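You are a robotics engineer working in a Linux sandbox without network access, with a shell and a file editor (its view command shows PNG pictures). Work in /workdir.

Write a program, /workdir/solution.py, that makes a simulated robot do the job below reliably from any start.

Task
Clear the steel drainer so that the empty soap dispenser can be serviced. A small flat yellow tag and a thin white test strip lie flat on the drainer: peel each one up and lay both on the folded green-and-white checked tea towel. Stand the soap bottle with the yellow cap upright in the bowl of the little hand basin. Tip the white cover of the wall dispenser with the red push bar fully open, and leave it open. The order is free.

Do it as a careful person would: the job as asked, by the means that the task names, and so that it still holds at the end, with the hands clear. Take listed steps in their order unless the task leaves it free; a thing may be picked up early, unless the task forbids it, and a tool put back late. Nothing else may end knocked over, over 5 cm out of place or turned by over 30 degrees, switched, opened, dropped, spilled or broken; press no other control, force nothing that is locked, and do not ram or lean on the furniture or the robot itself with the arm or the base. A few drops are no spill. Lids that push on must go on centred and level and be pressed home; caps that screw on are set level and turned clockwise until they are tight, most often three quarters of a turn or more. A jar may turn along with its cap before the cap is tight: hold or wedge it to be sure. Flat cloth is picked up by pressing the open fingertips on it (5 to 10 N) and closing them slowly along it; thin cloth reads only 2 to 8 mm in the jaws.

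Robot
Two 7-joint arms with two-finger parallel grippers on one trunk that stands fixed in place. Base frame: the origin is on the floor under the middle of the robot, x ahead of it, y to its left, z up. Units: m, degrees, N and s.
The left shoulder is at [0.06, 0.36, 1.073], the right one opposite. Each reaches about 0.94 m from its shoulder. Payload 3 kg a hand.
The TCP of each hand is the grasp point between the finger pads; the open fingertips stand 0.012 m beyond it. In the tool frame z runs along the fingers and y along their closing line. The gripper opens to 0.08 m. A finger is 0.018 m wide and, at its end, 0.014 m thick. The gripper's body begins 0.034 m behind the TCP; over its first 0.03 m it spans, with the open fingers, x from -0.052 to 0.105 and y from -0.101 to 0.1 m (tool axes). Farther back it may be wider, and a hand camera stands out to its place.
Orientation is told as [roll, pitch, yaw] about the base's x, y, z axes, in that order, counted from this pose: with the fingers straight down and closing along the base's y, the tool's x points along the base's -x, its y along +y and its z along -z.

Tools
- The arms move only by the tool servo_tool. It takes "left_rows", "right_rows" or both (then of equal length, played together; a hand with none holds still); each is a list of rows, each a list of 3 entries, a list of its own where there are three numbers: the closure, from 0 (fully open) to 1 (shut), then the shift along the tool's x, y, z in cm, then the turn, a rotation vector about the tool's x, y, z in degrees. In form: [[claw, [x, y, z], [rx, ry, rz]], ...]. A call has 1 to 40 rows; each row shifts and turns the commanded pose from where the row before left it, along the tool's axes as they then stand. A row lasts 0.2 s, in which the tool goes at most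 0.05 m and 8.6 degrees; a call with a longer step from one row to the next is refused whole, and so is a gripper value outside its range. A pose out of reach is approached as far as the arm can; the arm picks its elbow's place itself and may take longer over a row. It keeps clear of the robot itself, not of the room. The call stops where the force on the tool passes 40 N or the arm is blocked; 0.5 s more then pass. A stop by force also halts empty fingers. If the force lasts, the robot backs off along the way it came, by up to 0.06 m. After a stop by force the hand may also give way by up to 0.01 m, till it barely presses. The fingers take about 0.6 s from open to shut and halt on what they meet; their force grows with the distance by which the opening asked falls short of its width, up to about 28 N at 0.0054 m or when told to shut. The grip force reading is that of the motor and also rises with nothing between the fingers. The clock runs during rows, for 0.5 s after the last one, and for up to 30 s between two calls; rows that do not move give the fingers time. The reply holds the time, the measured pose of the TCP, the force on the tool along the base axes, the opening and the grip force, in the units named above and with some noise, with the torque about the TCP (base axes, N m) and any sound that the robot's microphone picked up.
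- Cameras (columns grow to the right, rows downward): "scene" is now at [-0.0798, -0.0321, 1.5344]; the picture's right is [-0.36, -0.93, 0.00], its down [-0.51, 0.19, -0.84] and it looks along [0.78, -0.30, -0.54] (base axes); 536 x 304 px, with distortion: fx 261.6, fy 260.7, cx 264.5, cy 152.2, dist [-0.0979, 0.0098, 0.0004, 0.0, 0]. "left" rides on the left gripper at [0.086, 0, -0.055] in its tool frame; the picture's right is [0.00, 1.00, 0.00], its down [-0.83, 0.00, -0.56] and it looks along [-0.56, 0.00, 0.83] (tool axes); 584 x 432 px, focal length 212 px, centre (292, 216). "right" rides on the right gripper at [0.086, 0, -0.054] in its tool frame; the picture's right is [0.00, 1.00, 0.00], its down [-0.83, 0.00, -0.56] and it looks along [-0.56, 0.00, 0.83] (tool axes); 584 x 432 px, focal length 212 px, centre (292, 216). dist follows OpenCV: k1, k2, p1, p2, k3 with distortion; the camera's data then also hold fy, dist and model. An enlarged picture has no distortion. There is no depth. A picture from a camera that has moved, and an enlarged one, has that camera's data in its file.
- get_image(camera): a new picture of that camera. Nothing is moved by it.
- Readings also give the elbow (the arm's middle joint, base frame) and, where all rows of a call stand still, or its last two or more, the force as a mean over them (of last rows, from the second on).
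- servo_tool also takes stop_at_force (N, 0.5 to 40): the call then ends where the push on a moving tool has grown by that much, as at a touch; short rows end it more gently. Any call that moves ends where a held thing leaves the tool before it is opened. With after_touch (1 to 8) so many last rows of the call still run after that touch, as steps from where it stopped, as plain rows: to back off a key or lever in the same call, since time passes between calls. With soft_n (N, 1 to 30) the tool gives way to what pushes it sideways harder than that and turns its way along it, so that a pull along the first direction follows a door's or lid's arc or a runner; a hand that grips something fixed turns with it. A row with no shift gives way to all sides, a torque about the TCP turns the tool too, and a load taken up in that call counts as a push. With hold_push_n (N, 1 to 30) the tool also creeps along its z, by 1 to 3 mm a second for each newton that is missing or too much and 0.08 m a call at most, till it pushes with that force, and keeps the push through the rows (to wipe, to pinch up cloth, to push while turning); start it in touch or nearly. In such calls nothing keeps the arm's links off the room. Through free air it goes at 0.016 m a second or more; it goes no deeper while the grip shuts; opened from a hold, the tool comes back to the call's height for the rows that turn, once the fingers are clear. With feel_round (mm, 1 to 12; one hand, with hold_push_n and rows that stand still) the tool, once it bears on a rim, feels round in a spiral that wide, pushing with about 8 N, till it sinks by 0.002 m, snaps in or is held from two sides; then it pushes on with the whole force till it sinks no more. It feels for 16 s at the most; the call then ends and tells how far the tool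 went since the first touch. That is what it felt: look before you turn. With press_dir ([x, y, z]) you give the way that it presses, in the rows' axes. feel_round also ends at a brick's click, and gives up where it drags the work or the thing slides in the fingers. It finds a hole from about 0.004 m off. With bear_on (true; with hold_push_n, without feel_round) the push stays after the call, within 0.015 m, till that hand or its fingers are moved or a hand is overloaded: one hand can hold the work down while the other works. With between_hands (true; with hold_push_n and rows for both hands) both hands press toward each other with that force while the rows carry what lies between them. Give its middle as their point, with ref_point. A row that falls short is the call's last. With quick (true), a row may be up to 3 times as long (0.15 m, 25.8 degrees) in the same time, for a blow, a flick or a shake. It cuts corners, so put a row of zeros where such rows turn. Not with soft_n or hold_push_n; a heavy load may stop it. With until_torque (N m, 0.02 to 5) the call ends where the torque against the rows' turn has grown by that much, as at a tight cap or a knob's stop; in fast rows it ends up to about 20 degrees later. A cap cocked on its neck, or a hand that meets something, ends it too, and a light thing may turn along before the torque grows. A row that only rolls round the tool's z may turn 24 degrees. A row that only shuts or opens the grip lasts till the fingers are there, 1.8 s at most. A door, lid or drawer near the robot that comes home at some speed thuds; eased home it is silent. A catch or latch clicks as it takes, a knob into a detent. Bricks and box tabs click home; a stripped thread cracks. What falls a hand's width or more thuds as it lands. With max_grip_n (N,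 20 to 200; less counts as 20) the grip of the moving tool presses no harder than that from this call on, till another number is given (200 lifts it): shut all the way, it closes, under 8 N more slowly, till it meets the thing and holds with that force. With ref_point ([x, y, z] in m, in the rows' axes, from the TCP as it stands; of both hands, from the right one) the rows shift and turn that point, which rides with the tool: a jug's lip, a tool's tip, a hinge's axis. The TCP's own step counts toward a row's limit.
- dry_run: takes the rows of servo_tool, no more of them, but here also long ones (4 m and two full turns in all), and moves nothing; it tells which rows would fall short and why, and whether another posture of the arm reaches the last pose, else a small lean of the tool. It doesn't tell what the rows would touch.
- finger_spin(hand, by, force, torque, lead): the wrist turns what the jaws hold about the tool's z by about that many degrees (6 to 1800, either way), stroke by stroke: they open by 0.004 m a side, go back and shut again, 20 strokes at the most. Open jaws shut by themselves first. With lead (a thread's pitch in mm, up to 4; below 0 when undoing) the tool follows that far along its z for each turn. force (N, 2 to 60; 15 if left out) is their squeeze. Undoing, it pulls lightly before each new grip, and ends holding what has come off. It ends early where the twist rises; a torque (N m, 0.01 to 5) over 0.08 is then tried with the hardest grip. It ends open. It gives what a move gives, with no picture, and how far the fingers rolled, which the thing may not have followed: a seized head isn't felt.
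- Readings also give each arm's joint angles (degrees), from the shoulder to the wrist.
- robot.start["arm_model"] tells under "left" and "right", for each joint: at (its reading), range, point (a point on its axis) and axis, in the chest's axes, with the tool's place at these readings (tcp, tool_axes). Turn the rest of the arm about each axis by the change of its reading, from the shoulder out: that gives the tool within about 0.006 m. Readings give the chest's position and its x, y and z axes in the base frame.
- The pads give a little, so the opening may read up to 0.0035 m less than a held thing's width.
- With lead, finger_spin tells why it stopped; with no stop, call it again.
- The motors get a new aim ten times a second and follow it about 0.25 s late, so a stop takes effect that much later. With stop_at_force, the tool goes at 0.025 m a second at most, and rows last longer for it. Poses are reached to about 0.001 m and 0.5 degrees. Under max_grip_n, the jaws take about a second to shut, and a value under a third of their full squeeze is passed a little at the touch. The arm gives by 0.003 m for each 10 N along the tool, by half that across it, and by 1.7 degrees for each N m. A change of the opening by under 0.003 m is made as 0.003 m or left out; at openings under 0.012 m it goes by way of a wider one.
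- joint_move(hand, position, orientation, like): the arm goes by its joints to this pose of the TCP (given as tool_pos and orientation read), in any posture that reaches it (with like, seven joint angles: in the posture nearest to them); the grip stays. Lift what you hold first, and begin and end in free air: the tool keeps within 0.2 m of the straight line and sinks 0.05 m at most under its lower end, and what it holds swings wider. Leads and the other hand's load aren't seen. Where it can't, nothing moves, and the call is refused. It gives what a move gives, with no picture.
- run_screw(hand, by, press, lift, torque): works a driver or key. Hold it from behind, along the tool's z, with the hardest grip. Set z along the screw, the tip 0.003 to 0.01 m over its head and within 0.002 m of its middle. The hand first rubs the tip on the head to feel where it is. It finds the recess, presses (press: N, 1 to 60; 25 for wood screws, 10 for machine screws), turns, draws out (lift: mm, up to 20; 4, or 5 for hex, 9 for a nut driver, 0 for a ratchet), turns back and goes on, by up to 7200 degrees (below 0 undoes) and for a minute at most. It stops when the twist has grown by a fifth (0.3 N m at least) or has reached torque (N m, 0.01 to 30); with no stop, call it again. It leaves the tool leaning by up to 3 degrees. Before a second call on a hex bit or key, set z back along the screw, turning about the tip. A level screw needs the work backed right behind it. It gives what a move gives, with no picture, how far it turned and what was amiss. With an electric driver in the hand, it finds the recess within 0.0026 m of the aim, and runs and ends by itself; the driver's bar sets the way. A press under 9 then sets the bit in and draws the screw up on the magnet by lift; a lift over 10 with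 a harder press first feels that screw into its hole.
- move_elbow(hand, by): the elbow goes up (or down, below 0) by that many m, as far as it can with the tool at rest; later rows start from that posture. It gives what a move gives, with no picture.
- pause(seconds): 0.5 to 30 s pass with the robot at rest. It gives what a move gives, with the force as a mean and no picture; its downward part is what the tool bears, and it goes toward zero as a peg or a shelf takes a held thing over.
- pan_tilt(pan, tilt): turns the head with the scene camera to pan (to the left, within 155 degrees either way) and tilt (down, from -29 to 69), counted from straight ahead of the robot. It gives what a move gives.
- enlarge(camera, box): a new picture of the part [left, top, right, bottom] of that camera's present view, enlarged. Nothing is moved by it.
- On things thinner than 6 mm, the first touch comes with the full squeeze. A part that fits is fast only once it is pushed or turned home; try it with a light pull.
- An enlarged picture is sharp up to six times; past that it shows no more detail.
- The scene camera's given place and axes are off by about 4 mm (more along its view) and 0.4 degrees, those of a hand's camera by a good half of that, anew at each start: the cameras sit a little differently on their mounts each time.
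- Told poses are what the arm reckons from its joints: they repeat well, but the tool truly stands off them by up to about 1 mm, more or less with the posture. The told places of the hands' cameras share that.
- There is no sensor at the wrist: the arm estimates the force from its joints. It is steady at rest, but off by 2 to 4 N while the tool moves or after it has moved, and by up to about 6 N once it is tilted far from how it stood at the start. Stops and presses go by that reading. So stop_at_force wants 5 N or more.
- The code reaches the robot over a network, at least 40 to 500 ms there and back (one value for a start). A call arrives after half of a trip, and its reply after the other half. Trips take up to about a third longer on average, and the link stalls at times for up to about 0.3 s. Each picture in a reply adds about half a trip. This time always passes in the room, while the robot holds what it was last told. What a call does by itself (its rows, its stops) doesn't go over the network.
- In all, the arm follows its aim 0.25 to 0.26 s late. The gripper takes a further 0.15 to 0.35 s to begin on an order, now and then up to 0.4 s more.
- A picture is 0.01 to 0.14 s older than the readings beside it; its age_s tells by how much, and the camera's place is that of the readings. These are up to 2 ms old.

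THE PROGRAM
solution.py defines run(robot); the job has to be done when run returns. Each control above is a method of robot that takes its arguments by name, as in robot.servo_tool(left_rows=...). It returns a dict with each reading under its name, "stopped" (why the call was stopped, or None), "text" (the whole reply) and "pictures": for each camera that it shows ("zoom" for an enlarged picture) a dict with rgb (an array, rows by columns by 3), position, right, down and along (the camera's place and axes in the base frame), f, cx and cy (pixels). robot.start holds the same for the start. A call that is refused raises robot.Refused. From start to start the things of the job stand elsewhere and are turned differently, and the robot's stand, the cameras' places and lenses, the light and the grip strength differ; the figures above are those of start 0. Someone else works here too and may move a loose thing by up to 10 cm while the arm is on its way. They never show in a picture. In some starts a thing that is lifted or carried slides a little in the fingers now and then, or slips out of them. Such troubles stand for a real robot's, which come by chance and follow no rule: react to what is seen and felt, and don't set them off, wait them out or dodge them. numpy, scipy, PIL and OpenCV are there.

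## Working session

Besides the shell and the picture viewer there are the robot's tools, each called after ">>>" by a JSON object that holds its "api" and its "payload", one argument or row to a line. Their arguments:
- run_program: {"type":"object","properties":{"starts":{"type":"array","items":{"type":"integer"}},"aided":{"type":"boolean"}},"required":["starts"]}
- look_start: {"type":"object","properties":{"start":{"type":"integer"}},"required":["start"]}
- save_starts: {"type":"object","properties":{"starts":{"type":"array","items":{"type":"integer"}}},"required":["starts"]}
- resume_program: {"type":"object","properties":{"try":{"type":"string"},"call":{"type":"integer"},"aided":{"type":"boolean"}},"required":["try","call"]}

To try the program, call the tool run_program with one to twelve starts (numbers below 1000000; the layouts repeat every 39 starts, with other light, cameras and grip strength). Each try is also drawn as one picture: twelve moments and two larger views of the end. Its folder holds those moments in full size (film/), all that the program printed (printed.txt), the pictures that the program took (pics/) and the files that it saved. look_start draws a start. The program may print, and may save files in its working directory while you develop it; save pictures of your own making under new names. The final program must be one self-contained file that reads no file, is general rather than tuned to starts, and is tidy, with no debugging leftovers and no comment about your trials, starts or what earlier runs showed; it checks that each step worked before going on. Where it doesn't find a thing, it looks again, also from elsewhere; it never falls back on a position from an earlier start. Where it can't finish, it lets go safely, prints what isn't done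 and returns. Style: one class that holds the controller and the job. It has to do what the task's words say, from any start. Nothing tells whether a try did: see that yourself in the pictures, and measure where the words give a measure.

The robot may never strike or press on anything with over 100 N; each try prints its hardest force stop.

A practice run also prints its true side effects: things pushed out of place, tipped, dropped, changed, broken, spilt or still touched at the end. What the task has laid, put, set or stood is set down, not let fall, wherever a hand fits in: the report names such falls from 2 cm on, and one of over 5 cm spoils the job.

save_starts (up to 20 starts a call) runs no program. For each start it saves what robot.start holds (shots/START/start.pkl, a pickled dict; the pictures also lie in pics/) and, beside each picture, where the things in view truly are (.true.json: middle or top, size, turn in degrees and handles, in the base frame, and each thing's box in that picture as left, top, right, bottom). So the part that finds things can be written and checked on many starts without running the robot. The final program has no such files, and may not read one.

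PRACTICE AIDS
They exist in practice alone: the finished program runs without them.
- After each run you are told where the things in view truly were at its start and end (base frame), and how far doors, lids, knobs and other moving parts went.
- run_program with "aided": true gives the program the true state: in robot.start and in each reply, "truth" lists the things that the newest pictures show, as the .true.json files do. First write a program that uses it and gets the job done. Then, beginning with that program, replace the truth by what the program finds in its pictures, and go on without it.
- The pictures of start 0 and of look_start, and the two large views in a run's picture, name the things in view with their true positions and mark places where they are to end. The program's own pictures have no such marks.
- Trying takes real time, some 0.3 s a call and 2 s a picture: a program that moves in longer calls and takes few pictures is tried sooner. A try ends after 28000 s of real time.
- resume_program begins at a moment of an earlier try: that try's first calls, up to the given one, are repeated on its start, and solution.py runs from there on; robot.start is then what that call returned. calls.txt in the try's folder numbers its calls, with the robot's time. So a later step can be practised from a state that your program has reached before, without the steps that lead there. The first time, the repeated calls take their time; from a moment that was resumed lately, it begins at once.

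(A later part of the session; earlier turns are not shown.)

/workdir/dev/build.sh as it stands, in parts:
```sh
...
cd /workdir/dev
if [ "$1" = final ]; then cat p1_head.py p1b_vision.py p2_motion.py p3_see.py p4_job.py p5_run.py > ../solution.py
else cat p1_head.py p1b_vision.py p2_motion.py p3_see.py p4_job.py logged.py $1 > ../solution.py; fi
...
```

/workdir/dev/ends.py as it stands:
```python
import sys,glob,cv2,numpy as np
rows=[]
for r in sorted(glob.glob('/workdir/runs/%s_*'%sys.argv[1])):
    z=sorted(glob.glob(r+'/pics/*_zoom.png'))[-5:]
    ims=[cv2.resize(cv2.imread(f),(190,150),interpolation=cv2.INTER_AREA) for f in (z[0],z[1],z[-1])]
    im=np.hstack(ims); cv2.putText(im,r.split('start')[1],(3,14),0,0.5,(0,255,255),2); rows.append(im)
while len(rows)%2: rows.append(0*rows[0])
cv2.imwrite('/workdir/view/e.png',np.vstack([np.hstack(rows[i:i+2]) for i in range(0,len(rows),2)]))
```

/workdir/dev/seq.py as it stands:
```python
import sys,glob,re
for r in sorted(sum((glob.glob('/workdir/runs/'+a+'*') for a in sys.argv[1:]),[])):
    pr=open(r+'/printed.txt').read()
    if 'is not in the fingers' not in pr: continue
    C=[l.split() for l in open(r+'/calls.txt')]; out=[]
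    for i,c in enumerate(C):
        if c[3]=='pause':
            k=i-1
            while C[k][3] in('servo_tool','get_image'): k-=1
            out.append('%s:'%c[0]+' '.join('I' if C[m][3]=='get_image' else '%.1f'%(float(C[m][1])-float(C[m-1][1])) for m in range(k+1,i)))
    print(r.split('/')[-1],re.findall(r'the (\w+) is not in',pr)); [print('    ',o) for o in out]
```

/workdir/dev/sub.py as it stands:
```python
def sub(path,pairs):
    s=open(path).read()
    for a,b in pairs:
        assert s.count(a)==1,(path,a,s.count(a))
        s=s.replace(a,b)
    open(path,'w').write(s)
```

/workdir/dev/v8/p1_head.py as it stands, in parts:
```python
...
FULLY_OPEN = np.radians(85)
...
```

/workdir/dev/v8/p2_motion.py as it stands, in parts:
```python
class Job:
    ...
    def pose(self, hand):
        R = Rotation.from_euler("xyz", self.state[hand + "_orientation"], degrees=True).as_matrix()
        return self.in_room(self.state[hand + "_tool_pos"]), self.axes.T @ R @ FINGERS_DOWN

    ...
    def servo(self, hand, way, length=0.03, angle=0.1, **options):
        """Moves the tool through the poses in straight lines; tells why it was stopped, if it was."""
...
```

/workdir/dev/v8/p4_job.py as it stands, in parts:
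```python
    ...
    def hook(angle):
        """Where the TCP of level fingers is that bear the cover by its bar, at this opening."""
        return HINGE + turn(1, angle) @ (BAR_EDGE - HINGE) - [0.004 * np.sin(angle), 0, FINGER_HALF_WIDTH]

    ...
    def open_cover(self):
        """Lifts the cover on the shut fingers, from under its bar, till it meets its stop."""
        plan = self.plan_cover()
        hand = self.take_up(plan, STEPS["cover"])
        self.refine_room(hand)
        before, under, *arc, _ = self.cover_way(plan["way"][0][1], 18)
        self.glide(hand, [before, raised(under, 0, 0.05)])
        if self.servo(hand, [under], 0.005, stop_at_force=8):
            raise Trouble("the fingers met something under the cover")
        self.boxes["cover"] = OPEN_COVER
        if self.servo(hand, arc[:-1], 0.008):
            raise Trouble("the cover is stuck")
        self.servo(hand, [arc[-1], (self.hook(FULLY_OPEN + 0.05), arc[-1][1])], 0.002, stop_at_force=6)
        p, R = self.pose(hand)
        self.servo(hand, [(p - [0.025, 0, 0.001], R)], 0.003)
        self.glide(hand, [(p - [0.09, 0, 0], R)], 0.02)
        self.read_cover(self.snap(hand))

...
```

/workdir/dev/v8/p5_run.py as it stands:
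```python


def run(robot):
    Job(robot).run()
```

View /workdir/view/e.png

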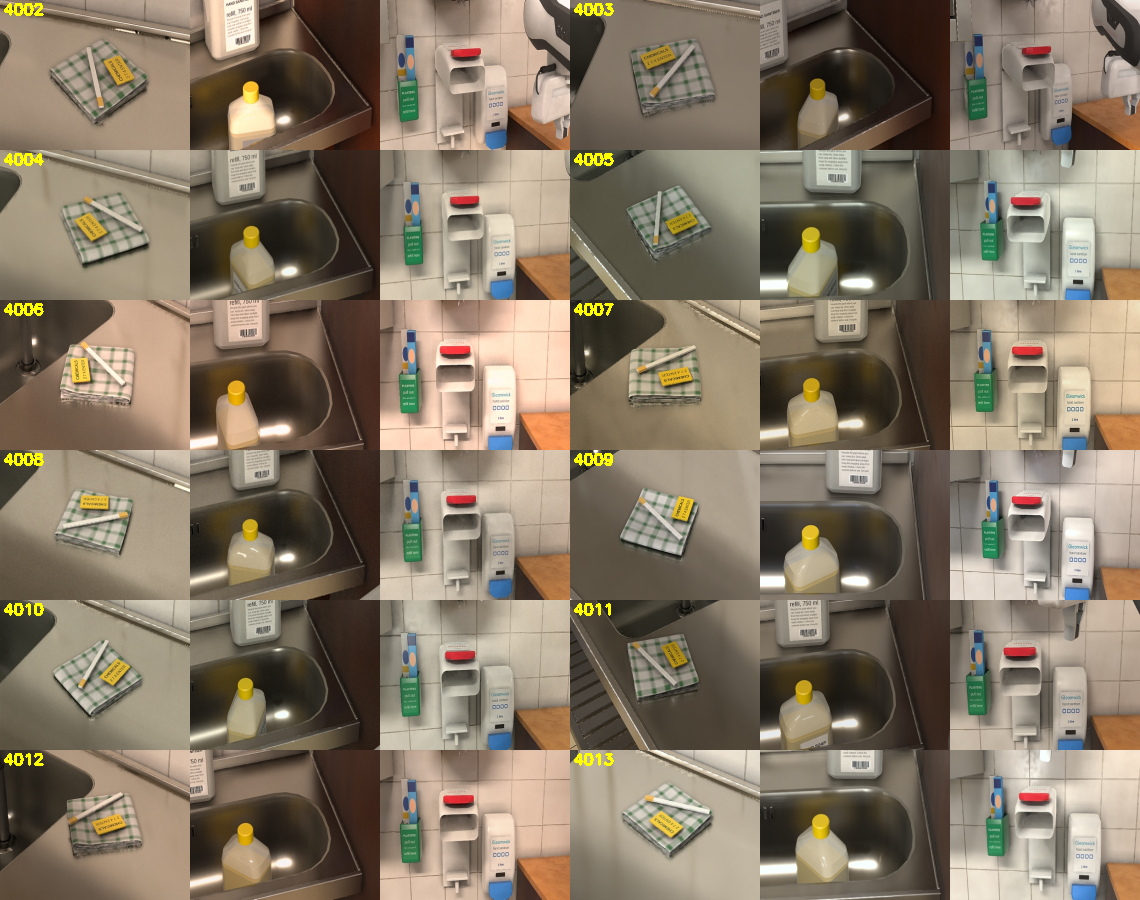

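```bash
cd /workdir; for f in runs/0[3-6]*/log.txt; do grep -B5 "COVER" $f | grep -B4 -m1 "COVER" | head -2 | cut -c1-170 | sed "s|^|$(echo $f | cut -d/ -f2) |; s/q \[[^]]*\]//" ; done | grep servo | tail -24
cat > solution.py <<'E'
def run(robot):
    s = robot.start
    print({k: s[k] for k in s if k.startswith("right_") or k == "stopped"})
    print(s["text"][-400:])
E
```

```text
038_start31   t293.5 servo r [-0.2601 -0.0002  1.4337]  F [-0.1 -1.2 -6.6] g 0.0 14.9 clr 0.017
038_start31   t297.8 servo r [-0.2544  0.0001  1.4586]  F [-1.6 -0.3 -5.4] g 0.0 14.6 clr 0.011 stopped in row 16 (right hand): the force on the too
038_start33   t240.0 servo r [-0.2605 -0.0006  1.4339]  F [-2.   0.  -5.4] g 0.0 31.7 clr -0.008
038_start33   t243.7 servo r [-0.2545 -0.0004  1.4581]  F [-0.9  0.4 -5. ] g 0.0 31.5 clr -0.012 stopped in row 15 (right hand): the force on the t
038_start36   t243.7 servo r [-0.2591 -0.0009  1.4338]  F [ 1.4  2.4 -2.9] g 0.0 20.6 clr 0.016
038_start36   t247.5 servo r [-0.2546 -0.0002  1.4585]  F [ 1.6  1.8 -4.1] g 0.0 20.0 clr 0.012 stopped in row 16 (right hand): the force on the tool c
038_start38   t296.9 servo r [-0.261  -0.0002  1.4327]  F [ 2.  -0.3 -1.4] g 0.0 24.5 clr -0.009
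038_start38   t300.6 servo r [-0.2558 -0.0001  1.4556]  F [ 1.4 -0.4 -1.1] g 0.0 24.5 clr -0.014 stopped in row 15 (right hand): the force on the to
038_start7   t293.3 servo r [-0.2602 -0.0016  1.4324]  F [ 1.   0.2 -1.5] g 0.0 26.9 clr 0.004
038_start7   t297.3 servo r [-0.2559  0.0006  1.4584]  F [ 1.  -0.9 -0.9] g 0.0 27.2 clr 0.000 stopped in row 16 (right hand): the force on the tool 
052_start3921   t214.7 servo r [-0.2604  0.0009  1.4336]  F [-1.1 -2.3  2.3] g 0.0 27.3 clr -0.008
052_start3921   t218.5 servo r [-0.2547 -0.0007  1.4586]  F [-3.3  0.2  0.4] g 0.0 27.6 clr -0.013 stopped in row 16 (right hand): the force on the to
065_start19   t279.2 servo r [-0.2611 -0.0008  1.4338]  F [ 2.4  1.3 -0.6] g 0.0 20.7 clr -0.007
065_start19   t283.3 servo r [-0.2547 -0.0001  1.459 ]  F [ 1.4  1.3 -1.8] g 0.0 21.0 clr -0.012 stopped in row 17 (right hand): the force on the t
065_start2038   t233.8 servo r [-0.2604  0.0002  1.4336]  F [-0.6  2.7 -2.3] g 0.0 15.2 clr 0.005
065_start2038   t237.7 servo r [-0.255   0.0003  1.4584]  F [-0.6  1.9 -3.8] g 0.0 15.1 clr -0.001 stopped in row 17 (right hand): the force on the tool
065_start2041   t245.3 servo r [-0.261   0.      1.4318]  F [ 2.3 -0.9 -1.2] g 0.0 32.1 clr 0.005
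065_start2041   t249.5 servo r [-0.2552  0.0001  1.459 ]  F [ 2.8 -4.  -0.4] g 0.0 32.2 clr -0.000 stopped in row 18 (right hand): the force on the tool 
065_start25   t266.1 servo r [-0.2607 -0.0006  1.4332]  F [ 3.   0.9 -3.1] g 0.0 33.1 clr -0.007
065_start25   t270.1 servo r [-0.2542 -0.0004  1.4586]  F [ 1.6  1.  -4. ] g 0.0 33.3 clr -0.013 stopped in row 17 (right hand): the force on the to
065_start37   t322.1 servo r [-0.2612 -0.0014  1.4335]  F [1.4 2.  0.1] g 0.0 32.8 clr 0.006
065_start37   t325.9 servo r [-0.2544 -0.0005  1.4586]  F [ 0.6  0.1 -1. ] g 0.0 32.6 clr -0.001 stopped in row 16 (right hand): the force on the to
065_start3962   t310.4 servo r [-0.2597  0.0001  1.4341]  F [-1.9  2.  -2.8] g 0.0 27.8 clr 0.017
065_start3962   t314.4 servo r [-0.2547  0.0008  1.4581]  F [-1.1  0.5 -2.7] g 0.0 28.5 clr 0.011 stopped in row 16 (right hand): the force on the tool ch
```

>>> {"api": "resume_program", "payload": {
  "try": "078_start4010",
  "call": 235
}}

```text
start 4010: the program ran to its end; ended at 461 s after 0 calls; force stops 0; side effects: soap unit cover is still touched; soap unit pump is still touched; picture: runs/079_start4010/film.png
truly, at the start (base frame, m): plastic code tag middle [0.343, -0.098, 0.913], turned -28.0 degrees; folded tea towel middle [0.771, -0.226, 0.92], turned 25.0 degrees; sanitiser test stick middle [0.479, -0.051, 0.914], turned 173.0 degrees; hand soap refill middle [0.421, -0.334, 0.984], turned -114.0 degrees; hand basin top [0.34, -0.746, 0.78], turned -135.0 degrees; hand soap dispenser cover middle [0.474, -0.768, 1.306], turned to 0.0 degrees (shut 0.0, open 85.0)
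truly, at the end (base frame, m): plastic code tag middle [0.756, -0.266, 0.93], turned -52.0 degrees; folded tea towel middle [0.771, -0.226, 0.92], turned 25.0 degrees; sanitiser test stick middle [0.794, -0.224, 0.931], turned 142.0 degrees; hand soap refill middle [0.318, -0.761, 0.852], turned -77.0 degrees; hand soap dispenser cover middle [0.446, -0.74, 1.446], turned to 83.8 degrees (shut 0.0, open 85.0); hand soap push bar middle [0.355, -0.649, 1.47], slid to -0.0 (shut 0.0, open 0.012); blue plaster pack middle [0.591, -0.651, 1.397], turned -135.0 degrees; hand sanitiser dispenser cover middle [0.348, -0.894, 1.306], turned to 0.0 degrees (shut 0.0, open 85.0); wound wipe pack middle [0.638, -0.656, 1.398], turned -135.0 degrees; hand sanitiser push bar middle [0.322, -0.868, 1.18], slid to -0.0 (shut 0.0, open 0.012)
truly, parts that move: hand soap dispenser cover turns from 0 (shut) to 85 (open) degrees: 0 at the start, 0 to 83.9 on the way, 83.8 at the end; hand sanitiser dispenser cover turns from 0 (shut) to 85 (open) degrees: 0 at the start, 0 to 0 on the way, 0 at the end; hand sanitiser push bar slides from 0 (shut) to 12 (open) mm: -0 at the start, -0 to -0 on the way, -0 at the end; hand soap push bar slides from 0 (shut) to 12 (open) mm: -0 at the start, -0 to -0 on the way, -0 at the end; right door of the right wall cupboard slides from 0 (shut) to 380 (open) mm: 0 at the start, 0 to 0 on the way, 0 at the end
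{'stopped': "stopped in row 11 (right hand): the force on the tool changed by as much as was asked; the commanded pose now lies on the row's line, as far along as the tool got", 'right_tool_pos': [0.3342, -0.6281, 1.45], 'right_orientation': [-118.9, 73.1, 41.1], 'right_force': [0.4, 1.4, 1.2], 'right_torque': [-0.22, 0.04, 0.02], 'right_finger_gap': 0.0, 'right_finger_force': 25.7, 'right_joint angles': [2.0, -59.1, -22.2, 126.2, 140.3, -12.3, 33.5], 'right_elbow': [-0.1708, -0.3991, 1.301]}
_elbow: [-0.1708, -0.3991, 1.301]
right joints allow a turn about the tool's z of: [110.0, -360.0]
chest position: [0.0001, -0.0, 1.073]
chest axes: [[1.0, 0.0, 0.0001], [0.0, 1.0, 0.0], [-0.0001, 0.0, 1.0]]
head pan, tilt: [-13.4, 34.2]
stopped in row 11 (right hand): the force on the tool changed by as much as was asked; the commanded pose now lies on the row's line, as far along as the tool got
```

```bash
cd /workdir/dev; cat > e_.py <<'E'
from sub import sub
sub('p4_job.py',[('''        self.servo(hand, [arc[-1], (self.hook(FULLY_OPEN + 0.05), arc[-1][1])], 0.002, stop_at_force=6)
''','''        for _ in range(3):      # the force is only estimated, and may halt the hand short of the stop
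            if self.pose(hand)[0][2] < arc[-1][0][2]:
                self.servo(hand, [arc[-1], (self.hook(FULLY_OPEN + 0.05), arc[-1][1])], 0.002, stop_at_force=6)
''')])
E
python e_.py; ./build.sh final; awk 'length>120' ../solution.py | wc -l; mkdir -p v9; cp p1_head.py p1b_vision.py p2_motion.py p3_see.py p4_job.py p5_run.py v9/; cp ../solution.py final_v9.txt; diff final_v8.txt final_v9.txt
```

```text
1539 ../solution.py
0
1460c1460,1462
<         self.servo(hand, [arc[-1], (self.hook(FULLY_OPEN + 0.05), arc[-1][1])], 0.002, stop_at_force=6)
---
>         for _ in range(3):      # the force is only estimated, and may halt the hand short of the stop
>             if self.pose(hand)[0][2] < arc[-1][0][2]:
>                 self.servo(hand, [arc[-1], (self.hook(FULLY_OPEN + 0.05), arc[-1][1])], 0.002, stop_at_force=6)
```

>>> {"api": "run_program", "payload": {
  "starts": [4010,3994]
}}

```text
start 4010: the program ran to its end; ended at 383 s after 205 calls; force stops 0; side effects: none; picture: runs/080_start4010/film.png
truly, at the start (base frame, m): plastic code tag middle [0.343, -0.098, 0.913], turned -28.0 degrees; folded tea towel middle [0.771, -0.226, 0.92], turned 25.0 degrees; sanitiser test stick middle [0.479, -0.051, 0.914], turned 173.0 degrees; hand soap refill middle [0.421, -0.334, 0.984], turned -114.0 degrees; hand basin top [0.34, -0.746, 0.78], turned -135.0 degrees; hand soap dispenser cover middle [0.474, -0.768, 1.306], turned to 0.0 degrees (shut 0.0, open 85.0)
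truly, at the end (base frame, m): plastic code tag middle [0.751, -0.26, 0.93], turned -50.0 degrees; folded tea towel middle [0.772, -0.225, 0.92], turned 25.0 degrees; sanitiser test stick middle [0.796, -0.222, 0.931], turned 144.0 degrees; hand soap refill middle [0.32, -0.761, 0.852], turned -79.0 degrees; hand soap dispenser cover middle [0.447, -0.741, 1.448], turned to 85.0 degrees (shut 0.0, open 85.0); hand soap push bar middle [0.356, -0.65, 1.474], slid to -0.0 (shut 0.0, open 0.012)
truly, parts that move: hand soap dispenser cover turns from 0 (shut) to 85 (open) degrees: 0 at the start, 0 to 85 on the way, 85 at the end; hand sanitiser dispenser cover turns from 0 (shut) to 85 (open) degrees: 0 at the start, 0 to 0 on the way, 0 at the end; hand sanitiser push bar slides from 0 (shut) to 12 (open) mm: -0 at the start, -0 to -0 on the way, -0 at the end; hand soap push bar slides from 0 (shut) to 12 (open) mm: -0 at the start, -0 to -0 on the way, -0 at the end; right door of the right wall cupboard slides from 0 (shut) to 380 (open) mm: 0 at the start, 0 to 0 on the way, 0 at the end
Trouble: the tag is not in the fingers.
The job is done.

start 3994: the program ran to its end; ended at 260 s after 175 calls; force stops 0; side effects: none; picture: runs/080_start3994/film.png
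truly, at the start (base frame, m): plastic code tag middle [0.338, -0.089, 0.913], turned 145.0 degrees; folded tea towel middle [0.768, -0.093, 0.92], turned -157.0 degrees; sanitiser test stick middle [0.52, 0.143, 0.914], turned -137.0 degrees; hand soap refill middle [0.562, -0.032, 0.984], turned -94.0 degrees; hand basin top [0.411, -0.604, 0.78], turned -135.0 degrees; hand soap dispenser cover middle [0.545, -0.627, 1.306], turned to 0.0 degrees (shut 0.0, open 85.0)
truly, at the end (base frame, m): plastic code tag middle [0.746, -0.116, 0.93], turned 129.0 degrees; folded tea towel middle [0.768, -0.093, 0.92], turned -157.0 degrees; sanitiser test stick middle [0.749, -0.047, 0.931], turned -145.0 degrees; hand soap refill middle [0.391, -0.621, 0.852], turned -129.0 degrees; hand soap dispenser cover middle [0.518, -0.6, 1.448], turned to 85.0 degrees (shut 0.0, open 85.0); hand soap push bar middle [0.427, -0.509, 1.475], slid to -0.0 (shut 0.0, open 0.012)
truly, parts that move: hand soap dispenser cover turns from 0 (shut) to 85 (open) degrees: 0 at the start, 0 to 85 on the way, 85 at the end; hand soap push bar slides from 0 (shut) to 12 (open) mm: -0 at the start, -0 to -0 on the way, -0 at the end; hand sanitiser dispenser cover turns from 0 (shut) to 85 (open) degrees: 0 at the start, 0 to 0 on the way, 0 at the end; hand sanitiser push bar slides from 0 (shut) to 12 (open) mm: -0 at the start, -0 to -0 on the way, -0 at the end
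The job is done.
```

>>> {"api": "run_program", "payload": {
  "starts": [4014,4015,4016,4018,4021,4024,4026,4028,4031,4033,4036,4040]
}}

```text
start 4014: the program ran to its end; ended at 273 s after 176 calls; force stops 0; side effects: none; picture: runs/081_start4014/film.png
truly, at the start (base frame, m): plastic code tag middle [0.6, 0.313, 0.913], turned -21.0 degrees; folded tea towel middle [0.662, 0.48, 0.92], turned -49.0 degrees; sanitiser test stick middle [0.389, 0.479, 0.914], turned -77.0 degrees; hand soap refill middle [0.591, 0.216, 0.984], turned 123.0 degrees; hand basin top [0.768, -0.087, 0.78], turned -90.0 degrees; hand soap dispenser cover middle [0.879, -0.008, 1.306], turned to 0.0 degrees (shut 0.0, open 85.0)
truly, at the end (base frame, m): plastic code tag middle [0.668, 0.508, 0.93], turned -36.0 degrees; folded tea towel middle [0.662, 0.48, 0.92], turned -50.0 degrees; sanitiser test stick middle [0.63, 0.454, 0.931], turned -66.0 degrees; hand soap refill middle [0.766, -0.112, 0.852], turned 158.0 degrees; hand soap dispenser cover middle [0.84, -0.008, 1.448], turned to 85.0 degrees (shut 0.0, open 85.0); upper linen drawer middle [0.623, -0.69, 1.074], slid to 0.0 (shut 0.0, open 0.336)
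truly, parts that move: hand soap dispenser cover turns from 0 (shut) to 85 (open) degrees: 0 at the start, 0 to 85 on the way, 85 at the end; hand sanitiser dispenser cover turns from 0 (shut) to 85 (open) degrees: 0 at the start, 0 to 0 on the way, 0 at the end; upper linen drawer slides from 0 (shut) to 336 (open) mm: 0 at the start, 0 to 0 on the way, 0 at the end; hand soap push bar slides from 0 (shut) to 12 (open) mm: -0 at the start, -0 to -0 on the way, -0 at the end; hand sanitiser push bar slides from 0 (shut) to 12 (open) mm: -0 at the start, -0 to -0 on the way, -0 at the end; right door of the right wall cupboard slides from 0 (shut) to 380 (open) mm: 0 at the start, 0 to 0 on the way, 0 at the end
The job is done.

start 4015: the program ran to its end; ended at 381 s after 228 calls; force stops 1, the hardest at 40 N; side effects: none; picture: runs/081_start4015/film.png
truly, at the start (base frame, m): plastic code tag middle [0.473, -0.227, 0.913], turned -43.0 degrees; folded tea towel middle [0.957, -0.172, 0.92], turned -64.0 degrees; sanitiser test stick middle [0.67, 0.047, 0.914], turned -145.0 degrees; hand soap refill middle [0.652, -0.225, 0.984], turned 108.0 degrees; hand basin top [0.482, -0.675, 0.78], turned -135.0 degrees; hand soap dispenser cover middle [0.616, -0.698, 1.306], turned to 0.0 degrees (shut 0.0, open 85.0)
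truly, at the end (base frame, m): plastic code tag middle [0.919, -0.149, 0.93], turned 25.0 degrees; folded tea towel middle [0.957, -0.172, 0.92], turned -64.0 degrees; sanitiser test stick middle [0.967, -0.201, 0.931], turned -171.0 degrees; hand soap refill middle [0.46, -0.69, 0.852], turned 72.0 degrees; hand soap dispenser cover middle [0.588, -0.67, 1.448], turned to 85.0 degrees (shut 0.0, open 85.0); hand soap push bar middle [0.498, -0.579, 1.475], slid to -0.0 (shut 0.0, open 0.012)
truly, parts that move: hand soap dispenser cover turns from 0 (shut) to 85 (open) degrees: 0 at the start, 0 to 85 on the way, 85 at the end; hand soap push bar slides from 0 (shut) to 12 (open) mm: -0 at the start, -0 to -0 on the way, -0 at the end; hand sanitiser dispenser cover turns from 0 (shut) to 85 (open) degrees: 0 at the start, 0 to 0 on the way, 0 at the end; hand sanitiser push bar slides from 0 (shut) to 12 (open) mm: -0 at the start, -0 to -0 on the way, -0 at the end; towel dispenser cover turns from 0 (shut) to 54 (open) degrees: 0 at the start, 0 to 0 on the way, 0 at the end
Trouble: the tag is not in the fingers.
Trouble: the tag is not in the fingers.
The job is done.

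start 4016: the program ran to its end; ended at 302 s after 213 calls; force stops 0; side effects: none; picture: runs/081_start4016/film.png
truly, at the start (base frame, m): plastic code tag middle [0.51, -0.34, 0.913], turned -82.0 degrees; folded tea towel middle [0.831, -0.148, 0.92], turned 16.0 degrees; sanitiser test stick middle [0.345, -0.115, 0.914], turned -128.0 degrees; hand soap refill middle [0.401, -0.269, 0.984], turned 159.0 degrees; hand basin top [0.34, -0.746, 0.78], turned -135.0 degrees; hand soap dispenser cover middle [0.474, -0.768, 1.306], turned to 0.0 degrees (shut 0.0, open 85.0)
truly, at the end (base frame, m): plastic code tag middle [0.794, -0.168, 0.93], turned -74.0 degrees; folded tea towel middle [0.831, -0.148, 0.92], turned 16.0 degrees; sanitiser test stick middle [0.851, -0.154, 0.931], turned -47.0 degrees; hand soap refill middle [0.318, -0.761, 0.852], turned -165.0 degrees; hand soap dispenser cover middle [0.447, -0.741, 1.448], turned to 85.0 degrees (shut 0.0, open 85.0); hand soap push bar middle [0.356, -0.65, 1.475], slid to -0.0 (shut 0.0, open 0.012)
truly, parts that move: hand soap dispenser cover turns from 0 (shut) to 85 (open) degrees: 0 at the start, 0 to 85 on the way, 85 at the end; hand sanitiser dispenser cover turns from 0 (shut) to 85 (open) degrees: 0 at the start, 0 to 0 on the way, 0 at the end; hand soap push bar slides from 0 (shut) to 12 (open) mm: -0 at the start, -0 to -0 on the way, -0 at the end; hand sanitiser push bar slides from 0 (shut) to 12 (open) mm: -0 at the start, -0 to -0 on the way, -0 at the end
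Trouble: the tag is not in the fingers.
The job is done.

start 4018: the program ran to its end; ended at 295 s after 200 calls; force stops 0; side effects: none; picture: runs/081_start4018/film.png
truly, at the start (base frame, m): plastic code tag middle [0.267, -0.176, 0.913], turned 114.0 degrees; folded tea towel middle [0.795, -0.239, 0.92], turned 158.0 degrees; sanitiser test stick middle [0.528, 0.049, 0.914], turned 100.0 degrees; hand soap refill middle [0.354, -0.344, 0.984], turned -49.0 degrees; hand basin top [0.34, -0.746, 0.78], turned -135.0 degrees; hand soap dispenser cover middle [0.474, -0.768, 1.306], turned to 0.0 degrees (shut 0.0, open 85.0)
truly, at the end (base frame, m): plastic code tag middle [0.769, -0.258, 0.93], turned 145.0 degrees; folded tea towel middle [0.795, -0.239, 0.92], turned 158.0 degrees; sanitiser test stick middle [0.806, -0.217, 0.931], turned 124.0 degrees; hand soap refill middle [0.298, -0.782, 0.852], turned -14.0 degrees; hand soap dispenser cover middle [0.447, -0.741, 1.448], turned to 85.0 degrees (shut 0.0, open 85.0); hand soap push bar middle [0.356, -0.65, 1.474], slid to -0.0 (shut 0.0, open 0.012)
truly, parts that move: hand soap dispenser cover turns from 0 (shut) to 85 (open) degrees: 0 at the start, 0 to 85 on the way, 85 at the end; hand soap push bar slides from 0 (shut) to 12 (open) mm: -0 at the start, -0 to -0 on the way, -0 at the end; hand sanitiser dispenser cover turns from 0 (shut) to 85 (open) degrees: 0 at the start, 0 to 0 on the way, 0 at the end; hand sanitiser push bar slides from 0 (shut) to 12 (open) mm: -0 at the start, -0 to -0 on the way, -0 at the end
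Trouble: the hand does not see the strip where it was.
The job is done.

start 4021: the program ran to its end; ended at 245 s after 166 calls; force stops 0; side effects: none; picture: runs/081_start4021/film.png
truly, at the start (base frame, m): plastic code tag middle [0.554, 0.11, 0.913], turned 29.0 degrees; folded tea towel middle [0.851, -0.212, 0.92], turned -102.0 degrees; sanitiser test stick middle [0.509, -0.082, 0.914], turned 32.0 degrees; hand soap refill middle [0.655, -0.25, 0.984], turned -19.0 degrees; hand basin top [0.482, -0.605, 0.78], turned -135.0 degrees; hand soap dispenser cover middle [0.616, -0.627, 1.306], turned to 0.0 degrees (shut 0.0, open 85.0)
truly, at the end (base frame, m): plastic code tag middle [0.799, -0.218, 0.93], turned 75.0 degrees; folded tea towel middle [0.851, -0.212, 0.92], turned -102.0 degrees; sanitiser test stick middle [0.86, -0.219, 0.931], turned 48.0 degrees; hand soap refill middle [0.462, -0.625, 0.852], turned -54.0 degrees; hand soap dispenser cover middle [0.588, -0.6, 1.448], turned to 85.0 degrees (shut 0.0, open 85.0); hand soap push bar middle [0.498, -0.509, 1.474], slid to -0.0 (shut 0.0, open 0.012)
truly, parts that move: hand soap dispenser cover turns from 0 (shut) to 85 (open) degrees: 0 at the start, 0 to 85 on the way, 85 at the end; hand soap push bar slides from 0 (shut) to 12 (open) mm: -0 at the start, -0 to -0 on the way, -0 at the end; hand sanitiser dispenser cover turns from 0 (shut) to 85 (open) degrees: 0 at the start, 0 to 0 on the way, 0 at the end; hand sanitiser push bar slides from 0 (shut) to 12 (open) mm: -0 at the start, -0 to -0 on the way, -0 at the end; valve plunger slides from 0 (shut) to 5 (open) mm: -0 at the start, -0 to -0 on the way, -0 at the end
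The job is done.

start 4024: the program ran to its end; ended at 261 s after 167 calls; force stops 0; side effects: none; picture: runs/081_start4024/film.png
truly, at the start (base frame, m): plastic code tag middle [0.604, 0.078, 0.913], turned 51.0 degrees; folded tea towel middle [0.748, 0.235, 0.92], turned -62.0 degrees; sanitiser test stick middle [0.366, 0.135, 0.914], turned 179.0 degrees; hand soap refill middle [0.516, 0.27, 0.984], turned 149.0 degrees; hand basin top [0.768, -0.287, 0.78], turned -90.0 degrees; hand soap dispenser cover middle [0.879, -0.208, 1.306], turned to 0.0 degrees (shut 0.0, open 85.0)
truly, at the end (base frame, m): plastic code tag middle [0.709, 0.254, 0.93], turned 39.0 degrees; folded tea towel middle [0.748, 0.235, 0.92], turned -62.0 degrees; sanitiser test stick middle [0.753, 0.213, 0.931], turned -122.0 degrees; hand soap refill middle [0.766, -0.313, 0.852], turned 112.0 degrees; hand soap dispenser cover middle [0.84, -0.208, 1.448], turned to 85.0 degrees (shut 0.0, open 85.0); hand soap push bar middle [0.712, -0.208, 1.475], slid to -0.0 (shut 0.0, open 0.012)
truly, parts that move: hand soap dispenser cover turns from 0 (shut) to 85 (open) degrees: 0 at the start, 0 to 85 on the way, 85 at the end; hand soap push bar slides from 0 (shut) to 12 (open) mm: -0 at the start, -0 to -0 on the way, -0 at the end; hand sanitiser push bar slides from 0 (shut) to 12 (open) mm: -0 at the start, -0 to -0 on the way, -0 at the end; hand sanitiser dispenser cover turns from 0 (shut) to 85 (open) degrees: 0 at the start, 0 to 0 on the way, 0 at the end; sink tap spout turns from 0 (shut) to 88 (open) degrees: 0 at the start, 0 to 0 on the way, 0 at the end; sink tap lever turns from 0 (shut) to 30 (open) degrees: -0 at the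 start, -0 to -0 on the way, -0 at the end
The job is done.

start 4026: the program ran to its end; ended at 271 s after 169 calls; force stops 0; side effects: none; picture: runs/081_start4026/film.png
truly, at the start (base frame, m): plastic code tag middle [0.533, 0.31, 0.913], turned 153.0 degrees; folded tea towel middle [0.629, 0.779, 0.92], turned -139.0 degrees; sanitiser test stick middle [0.397, 0.373, 0.914], turned 116.0 degrees; hand soap refill middle [0.534, 0.578, 0.984], turned 22.0 degrees; hand soap dispenser cover middle [0.879, 0.092, 1.306], turned to 0.0 degrees (shut 0.0, open 85.0); upper linen drawer middle [0.623, -0.59, 1.074], slid to 0.0 (shut 0.0, open 0.336); hand sanitiser push bar middle [0.841, -0.086, 1.18], slid to -0.0 (shut 0.0, open 0.012); hand sanitiser dispenser cover middle [0.879, -0.086, 1.306], turned to 0.0 degrees (shut 0.0, open 85.0)
truly, at the end (base frame, m): plastic code tag middle [0.615, 0.749, 0.93], turned 146.0 degrees; folded tea towel middle [0.629, 0.779, 0.92], turned -139.0 degrees; sanitiser test stick middle [0.64, 0.8, 0.931], turned 159.0 degrees; hand soap refill middle [0.767, -0.012, 0.852], turned -13.0 degrees; hand soap dispenser cover middle [0.84, 0.092, 1.448], turned to 85.0 degrees (shut 0.0, open 85.0); upper linen drawer middle [0.623, -0.59, 1.074], slid to 0.0 (shut 0.0, open 0.336)
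truly, parts that move: hand soap dispenser cover turns from 0 (shut) to 85 (open) degrees: 0 at the start, 0 to 85 on the way, 85 at the end; upper linen drawer slides from 0 (shut) to 336 (open) mm: 0 at the start, 0 to 0 on the way, 0 at the end; hand sanitiser push bar slides from 0 (shut) to 12 (open) mm: -0 at the start, -0 to -0 on the way, -0 at the end; hand sanitiser dispenser cover turns from 0 (shut) to 85 (open) degrees: 0 at the start, 0 to 0 on the way, 0 at the end; hand soap push bar slides from 0 (shut) to 12 (open) mm: -0 at the start, -0 to -0 on the way, -0 at the end; right door of the right wall cupboard slides from 0 (shut) to 380 (open) mm: 0 at the start, 0 to 0 on the way, 0 at the end
The job is done.

start 4028: the program ran to its end; ended at 313 s after 205 calls; force stops 0; side effects: none; picture: runs/081_start4028/film.png
truly, at the start (base frame, m): plastic code tag middle [0.38, 0.277, 0.913], turned 140.0 degrees; folded tea towel middle [0.324, 0.531, 0.92], turned 122.0 degrees; sanitiser test stick middle [0.269, 0.34, 0.914], turned -57.0 degrees; hand soap refill middle [0.614, 0.287, 0.984], turned 8.0 degrees; hand basin top [0.718, -0.137, 0.78], turned -90.0 degrees; hand soap dispenser cover middle [0.829, -0.058, 1.306], turned to 0.0 degrees (shut 0.0, open 85.0); hand sanitiser push bar middle [0.791, -0.236, 1.18], slid to -0.0 (shut 0.0, open 0.012); hand sanitiser dispenser cover middle [0.829, -0.236, 1.306], turned to 0.0 degrees (shut 0.0, open 85.0); hand soap push bar middle [0.791, -0.058, 1.18], slid to -0.0 (shut 0.0, open 0.012); upper linen drawer middle [0.573, -0.74, 1.074], slid to 0.0 (shut 0.0, open 0.336)
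truly, at the end (base frame, m): plastic code tag middle [0.351, 0.566, 0.93], turned 136.0 degrees; folded tea towel middle [0.324, 0.531, 0.92], turned 122.0 degrees; sanitiser test stick middle [0.311, 0.519, 0.931], turned -32.0 degrees; hand soap refill middle [0.718, -0.162, 0.852], turned -62.0 degrees; hand soap dispenser cover middle [0.79, -0.058, 1.448], turned to 85.0 degrees (shut 0.0, open 85.0); upper linen drawer middle [0.573, -0.74, 1.074], slid to 0.0 (shut 0.0, open 0.336)
truly, parts that move: hand soap dispenser cover turns from 0 (shut) to 85 (open) degrees: 0 at the start, 0 to 85 on the way, 85 at the end; hand sanitiser push bar slides from 0 (shut) to 12 (open) mm: -0 at the start, -0 to -0 on the way, -0 at the end; hand sanitiser dispenser cover turns from 0 (shut) to 85 (open) degrees: 0 at the start, 0 to 0 on the way, 0 at the end; hand soap push bar slides from 0 (shut) to 12 (open) mm: -0 at the start, -0 to -0 on the way, -0 at the end; upper linen drawer slides from 0 (shut) to 336 (open) mm: 0 at the start, 0 to 0 on the way, 0 at the end; sink tap spout turns from 0 (shut) to 88 (open) degrees: 0 at the start, 0 to 0 on the way, 0 at the end; sink tap lever turns from 0 (shut) to 30 (open) degrees: -0 at the start, -0 to -0 on the way, -0 at the end; valve plunger slides from 0 (shut) to 5 (open) mm: -0 at the start, -0 to -0 on the way, -0 at the end
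The job is done.

start 4031: the program ran to its end; ended at 271 s after 171 calls; force stops 0; side effects: none; picture: runs/081_start4031/film.png
truly, at the start (base frame, m): plastic code tag middle [0.836, 0.014, 0.913], turned 142.0 degrees; folded tea towel middle [0.893, 0.269, 0.92], turned 60.0 degrees; sanitiser test stick middle [0.709, 0.021, 0.914], turned 98.0 degrees; hand soap refill middle [0.89, -0.156, 0.984], turned 149.0 degrees; hand basin top [0.623, -0.463, 0.78], turned -135.0 degrees; hand soap dispenser cover middle [0.757, -0.486, 1.306], turned to 0.0 degrees (shut 0.0, open 85.0)
truly, at the end (base frame, m): plastic code tag middle [0.869, 0.243, 0.93], turned 150.0 degrees; folded tea towel middle [0.893, 0.269, 0.92], turned 60.0 degrees; sanitiser test stick middle [0.909, 0.283, 0.931], turned 118.0 degrees; hand soap refill middle [0.607, -0.483, 0.852], turned 113.0 degrees; hand soap dispenser cover middle [0.73, -0.458, 1.448], turned to 85.0 degrees (shut 0.0, open 85.0); hand soap push bar middle [0.639, -0.367, 1.475], slid to -0.0 (shut 0.0, open 0.012)
truly, parts that move: hand soap dispenser cover turns from 0 (shut) to 85 (open) degrees: 0 at the start, 0 to 85 on the way, 85 at the end; hand soap push bar slides from 0 (shut) to 12 (open) mm: -0 at the start, -0 to -0 on the way, -0 at the end; hand sanitiser dispenser cover turns from 0 (shut) to 85 (open) degrees: 0 at the start, 0 to 0 on the way, 0 at the end; hand sanitiser push bar slides from 0 (shut) to 12 (open) mm: -0 at the start, -0 to -0 on the way, -0 at the end
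The job is done.

start 4033: the program ran to its end; ended at 261 s after 168 calls; force stops 0; side effects: none; picture: runs/081_start4033/film.png
truly, at the start (base frame, m): plastic code tag middle [0.338, -0.089, 0.913], turned 145.0 degrees; folded tea towel middle [0.768, -0.093, 0.92], turned -157.0 degrees; sanitiser test stick middle [0.52, 0.143, 0.914], turned -137.0 degrees; hand soap refill middle [0.562, -0.032, 0.984], turned -94.0 degrees; hand basin top [0.411, -0.605, 0.78], turned -135.0 degrees; hand soap dispenser cover middle [0.545, -0.627, 1.306], turned to 0.0 degrees (shut 0.0, open 85.0)
truly, at the end (base frame, m): plastic code tag middle [0.745, -0.115, 0.93], turned 126.0 degrees; folded tea towel middle [0.768, -0.093, 0.92], turned -157.0 degrees; sanitiser test stick middle [0.748, -0.045, 0.931], turned -141.0 degrees; hand soap refill middle [0.392, -0.621, 0.852], turned -126.0 degrees; hand soap dispenser cover middle [0.518, -0.6, 1.448], turned to 85.0 degrees (shut 0.0, open 85.0); hand soap push bar middle [0.427, -0.509, 1.475], slid to -0.0 (shut 0.0, open 0.012); towel dispenser cover middle [0.449, -0.557, 1.812], turned to 0.0 degrees (shut 0.0, open 54.0)
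truly, parts that move: hand soap dispenser cover turns from 0 (shut) to 85 (open) degrees: 0 at the start, 0 to 85 on the way, 85 at the end; hand soap push bar slides from 0 (shut) to 12 (open) mm: -0 at the start, -0 to -0 on the way, -0 at the end; hand sanitiser dispenser cover turns from 0 (shut) to 85 (open) degrees: 0 at the start, 0 to 0 on the way, 0 at the end; hand sanitiser push bar slides from 0 (shut) to 12 (open) mm: -0 at the start, -0 to -0 on the way, -0 at the end; towel dispenser cover turns from 0 (shut) to 54 (open) degrees: 0 at the start, 0 to 0 on the way, 0 at the end
The job is done.

start 4036: the program ran to its end; ended at 315 s after 179 calls; force stops 0; side effects: none; picture: runs/081_start4036/film.png
truly, at the start (base frame, m): plastic code tag middle [0.399, -0.055, 0.913], turned 133.0 degrees; folded tea towel middle [0.689, -0.272, 0.92], turned -103.0 degrees; sanitiser test stick middle [0.553, 0.191, 0.914], turned -161.0 degrees; hand soap refill middle [0.51, 0.004, 0.984], turned -120.0 degrees; hand basin top [0.411, -0.605, 0.78], turned -135.0 degrees; hand soap dispenser cover middle [0.545, -0.627, 1.306], turned to 0.0 degrees (shut 0.0, open 85.0)
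truly, at the end (base frame, m): plastic code tag middle [0.657, -0.296, 0.93], turned 152.0 degrees; folded tea towel middle [0.689, -0.272, 0.92], turned -103.0 degrees; sanitiser test stick middle [0.692, -0.249, 0.931], turned 139.0 degrees; hand soap refill middle [0.389, -0.62, 0.852], turned -85.0 degrees; hand soap dispenser cover middle [0.518, -0.6, 1.448], turned to 85.0 degrees (shut 0.0, open 85.0); hand soap push bar middle [0.427, -0.509, 1.475], slid to -0.0 (shut 0.0, open 0.012); towel dispenser cover middle [0.449, -0.557, 1.812], turned to 0.0 degrees (shut 0.0, open 54.0)
truly, parts that move: hand soap dispenser cover turns from 0 (shut) to 85 (open) degrees: 0 at the start, 0 to 85 on the way, 85 at the end; hand soap push bar slides from 0 (shut) to 12 (open) mm: -0 at the start, -0 to -0 on the way, -0 at the end; hand sanitiser dispenser cover turns from 0 (shut) to 85 (open) degrees: 0 at the start, 0 to 0 on the way, 0 at the end; hand sanitiser push bar slides from 0 (shut) to 12 (open) mm: -0 at the start, -0 to -0 on the way, -0 at the end; right door of the right wall cupboard slides from 0 (shut) to 380 (open) mm: 0 at the start, 0 to 0 on the way, 0 at the end; towel dispenser cover turns from 0 (shut) to 54 (open) degrees: 0 at the start, 0 to 0 on the way, 0 at the end
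The job is done.

start 4040: the program ran to its end; ended at 328 s after 206 calls; force stops 0; side effects: none; picture: runs/081_start4040/film.png
truly, at the start (base frame, m): plastic code tag middle [0.464, 0.268, 0.913], turned -173.0 degrees; folded tea towel middle [0.76, 0.596, 0.92], turned 9.0 degrees; sanitiser test stick middle [0.547, 0.307, 0.914], turned -98.0 degrees; hand soap refill middle [0.619, 0.203, 0.984], turned -2.0 degrees; hand soap dispenser cover middle [0.879, -0.008, 1.306], turned to 0.0 degrees (shut 0.0, open 85.0); hand sanitiser push bar middle [0.841, -0.186, 1.18], slid to -0.0 (shut 0.0, open 0.012); hand sanitiser dispenser cover middle [0.879, -0.186, 1.306], turned to 0.0 degrees (shut 0.0, open 85.0); upper linen drawer middle [0.623, -0.69, 1.074], slid to 0.0 (shut 0.0, open 0.336)
truly, at the end (base frame, m): plastic code tag middle [0.769, 0.553, 0.93], turned -172.0 degrees; folded tea towel middle [0.76, 0.596, 0.92], turned 9.0 degrees; sanitiser test stick middle [0.757, 0.613, 0.931], turned -146.0 degrees; hand soap refill middle [0.766, -0.112, 0.852], turned -73.0 degrees; hand soap dispenser cover middle [0.84, -0.008, 1.448], turned to 85.0 degrees (shut 0.0, open 85.0); upper linen drawer middle [0.623, -0.69, 1.074], slid to 0.0 (shut 0.0, open 0.336)
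truly, parts that move: hand soap dispenser cover turns from 0 (shut) to 85 (open) degrees: 0 at the start, 0 to 85 on the way, 85 at the end; hand sanitiser push bar slides from 0 (shut) to 12 (open) mm: -0 at the start, -0 to -0 on the way, -0 at the end; hand sanitiser dispenser cover turns from 0 (shut) to 85 (open) degrees: 0 at the start, 0 to 0 on the way, 0 at the end; upper linen drawer slides from 0 (shut) to 336 (open) mm: 0 at the start, 0 to 0 on the way, 0 at the end; hand soap push bar slides from 0 (shut) to 12 (open) mm: -0 at the start, -0 to -0 on the way, -0 at the end; right door of the right wall cupboard slides from 0 (shut) to 380 (open) mm: 0 at the start, 0 to 0 on the way, 0 at the end; valve plunger slides from 0 (shut) to 5 (open) mm: -0 at the start, -0 to -0 on the way, -0 at the end
Trouble: the bottle is not in the fingers.
The job is done.
```

```bash
cd /workdir; r=runs/081_start4015; awk '{printf "%s:%s:%s ", $1,$2,substr($4,1,3); if (NF>4) printf "[%s] ", $0}' $r/calls.txt | cut -c600-4200; echo; ls $r/pics | grep png | sed 's/.png//; s/_zoom/z/; s/_right/R/; s/_left/L/' | tr '\n' ' '; ls $r/film; python dev/ends.py 081; python dev/seq.py 081
```

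```text
2:103.9:joi 53:105.5:joi 54:107.0:joi 55:108.5:pan 56:108.8:enl 57:110.9:pan 58:111.2:enl 59:113.1:pan 60:113.4:enl 61:115.1:pan 62:115.4:enl 63:118.0:joi 64:119.5:joi 65:121.1:joi 66:122.7:joi 67:123.9:ser 68:124.2:get 69:125.8:ser 70:126.1:get 71:127.6:ser 72:129.6:ser 73:132.6:ser 74:134.8:ser 75:136.0:ser 76:137.8:pau 77:139.8:ser 78:141.3:joi 79:142.8:joi 80:144.3:joi 81:145.9:joi 82:147.3:pan 83:147.6:enl 84:149.7:pan 85:150.0:enl 86:152.0:pan 87:152.3:enl 88:154.1:pan 89:154.4:enl 90:156.2:pan 91:156.5:enl 92:159.2:joi 93:160.7:joi 94:162.2:joi 95:163.7:joi 96:165.3:joi 97:167.1:ser 98:167.4:get 99:169.0:ser 100:169.3:get 101:170.8:ser 102:172.8:ser 103:176.0:ser 104:177.3:ser 105:178.5:ser 106:180.3:pau 107:182.3:ser 108:183.8:joi 109:185.2:joi 110:187.5:joi 111:189.2:joi 112:190.7:pan 113:191.0:enl 114:193.1:pan 115:193.3:enl 116:195.4:pan 117:195.7:enl 118:197.5:pan 119:197.8:enl 120:199.6:pan 121:199.9:enl 122:202.5:joi 123:204.7:joi 124:206.3:joi 125:207.8:joi 126:209.6:ser 127:209.9:get 128:211.6:ser 129:211.9:get 130:213.3:ser 131:215.4:ser 132:218.2:ser 133:220.3:ser 134:221.5:ser 135:226.2:ser 136:226.5:get 137:228.6:ser 138:230.2:ser 139:233.5:ser 140:235.1:ser 141:237.1:ser 142:237.4:get 143:239.6:joi 144:242.0:joi 145:244.2:joi 146:245.8:joi 147:248.0:joi 148:249.5:joi 149:251.0:joi 150:252.5:pan 151:252.8:enl 152:254.8:pan 153:255.1:enl 154:257.1:pan 155:257.4:enl 156:259.0:pan 157:259.3:enl 158:262.6:joi 159:264.9:joi 160:266.4:joi 161:267.9:joi 162:269.4:joi 163:271.1:joi 164:273.7:ser 165:274.0:get 166:275.8:ser 167:276.1:get 168:277.8:ser 169:279.8:ser 170:282.7:ser 171:284.3:ser 172:285.8:ser 173:290.4:ser 174:290.7:get 175:292.6:ser 176:294.4:ser 177:297.8:ser 178:299.4:ser 179:301.6:ser 180:301.9:get 181:303.9:joi 182:306.0:joi 183:308.3:joi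 184:310.0:joi 185:311.6:joi 186:313.1:joi 187:314.5:joi 188:315.9:joi 189:317.4:pan 190:317.8:enl 191:319.8:pan 192:320.1:enl 193:322.1:pan 194:322.4:enl 195:324.1:pan 196:324.4:enl 197:327.4:joi 198:328.7:joi 199:330.1:joi 200:331.4:joi 201:332.6:joi 202:333.9:joi 203:335.4:joi 204:336.9:joi 205:338.6:ser 206:338.9:get 207:340.6:ser 208:343.6:ser 209:352.4:ser 210:355.2:ser 211:359.0:ser 212:361.6:ser 213:363.2:ser 214:363.5:get 215:365.3:joi 216:366.9:joi 217:368.4:joi 218:370.0:joi 219:371.3:pan 220:371.6:enl 221:373.7:pan 222:373.9:enl 223:376.0:pan 224:376.3:enl 225:377.9:pan 226:378.2:enl 227:380.3:pan 228:380.6:enl 

000L 000R 000_scene 002z 004z 013R 023z 025z 027z 030z 033z 043R 045R 062R 071z 073z 076z 078z 085R 087R 103z 105z 108z 110z 112z 120R 122R 138z 140z 142z 144z 147z 153R 156R 164R 170R 181z 183z 185z 187z 196R 198R 206R 213R 224z 226z 228z 230z 241R 250R 257z 259z 261z 263z 265z 00_0s.png
01_18s.png
02_52s.png
03_68s.png
04_101s.png
05_120s.png
06_152s.png
07_178s.png
08_226s.png
09_266s.png
10_331s.png
11_381s.png
081_start4015 ['tag', 'tag']
     76:1.2 I 1.6 I 1.5 2.0 3.0 2.2 1.2
     106:1.8 I 1.6 I 1.5 2.0 3.2 1.3 1.2
081_start4016 ['tag']
     89:1.0 I 1.2 I 1.1 1.8 2.5 1.5 1.1 2.0
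081_start4040 ['bottle']
     40:2.0 I 1.6 I 1.2 1.7 1.7 1.4
```

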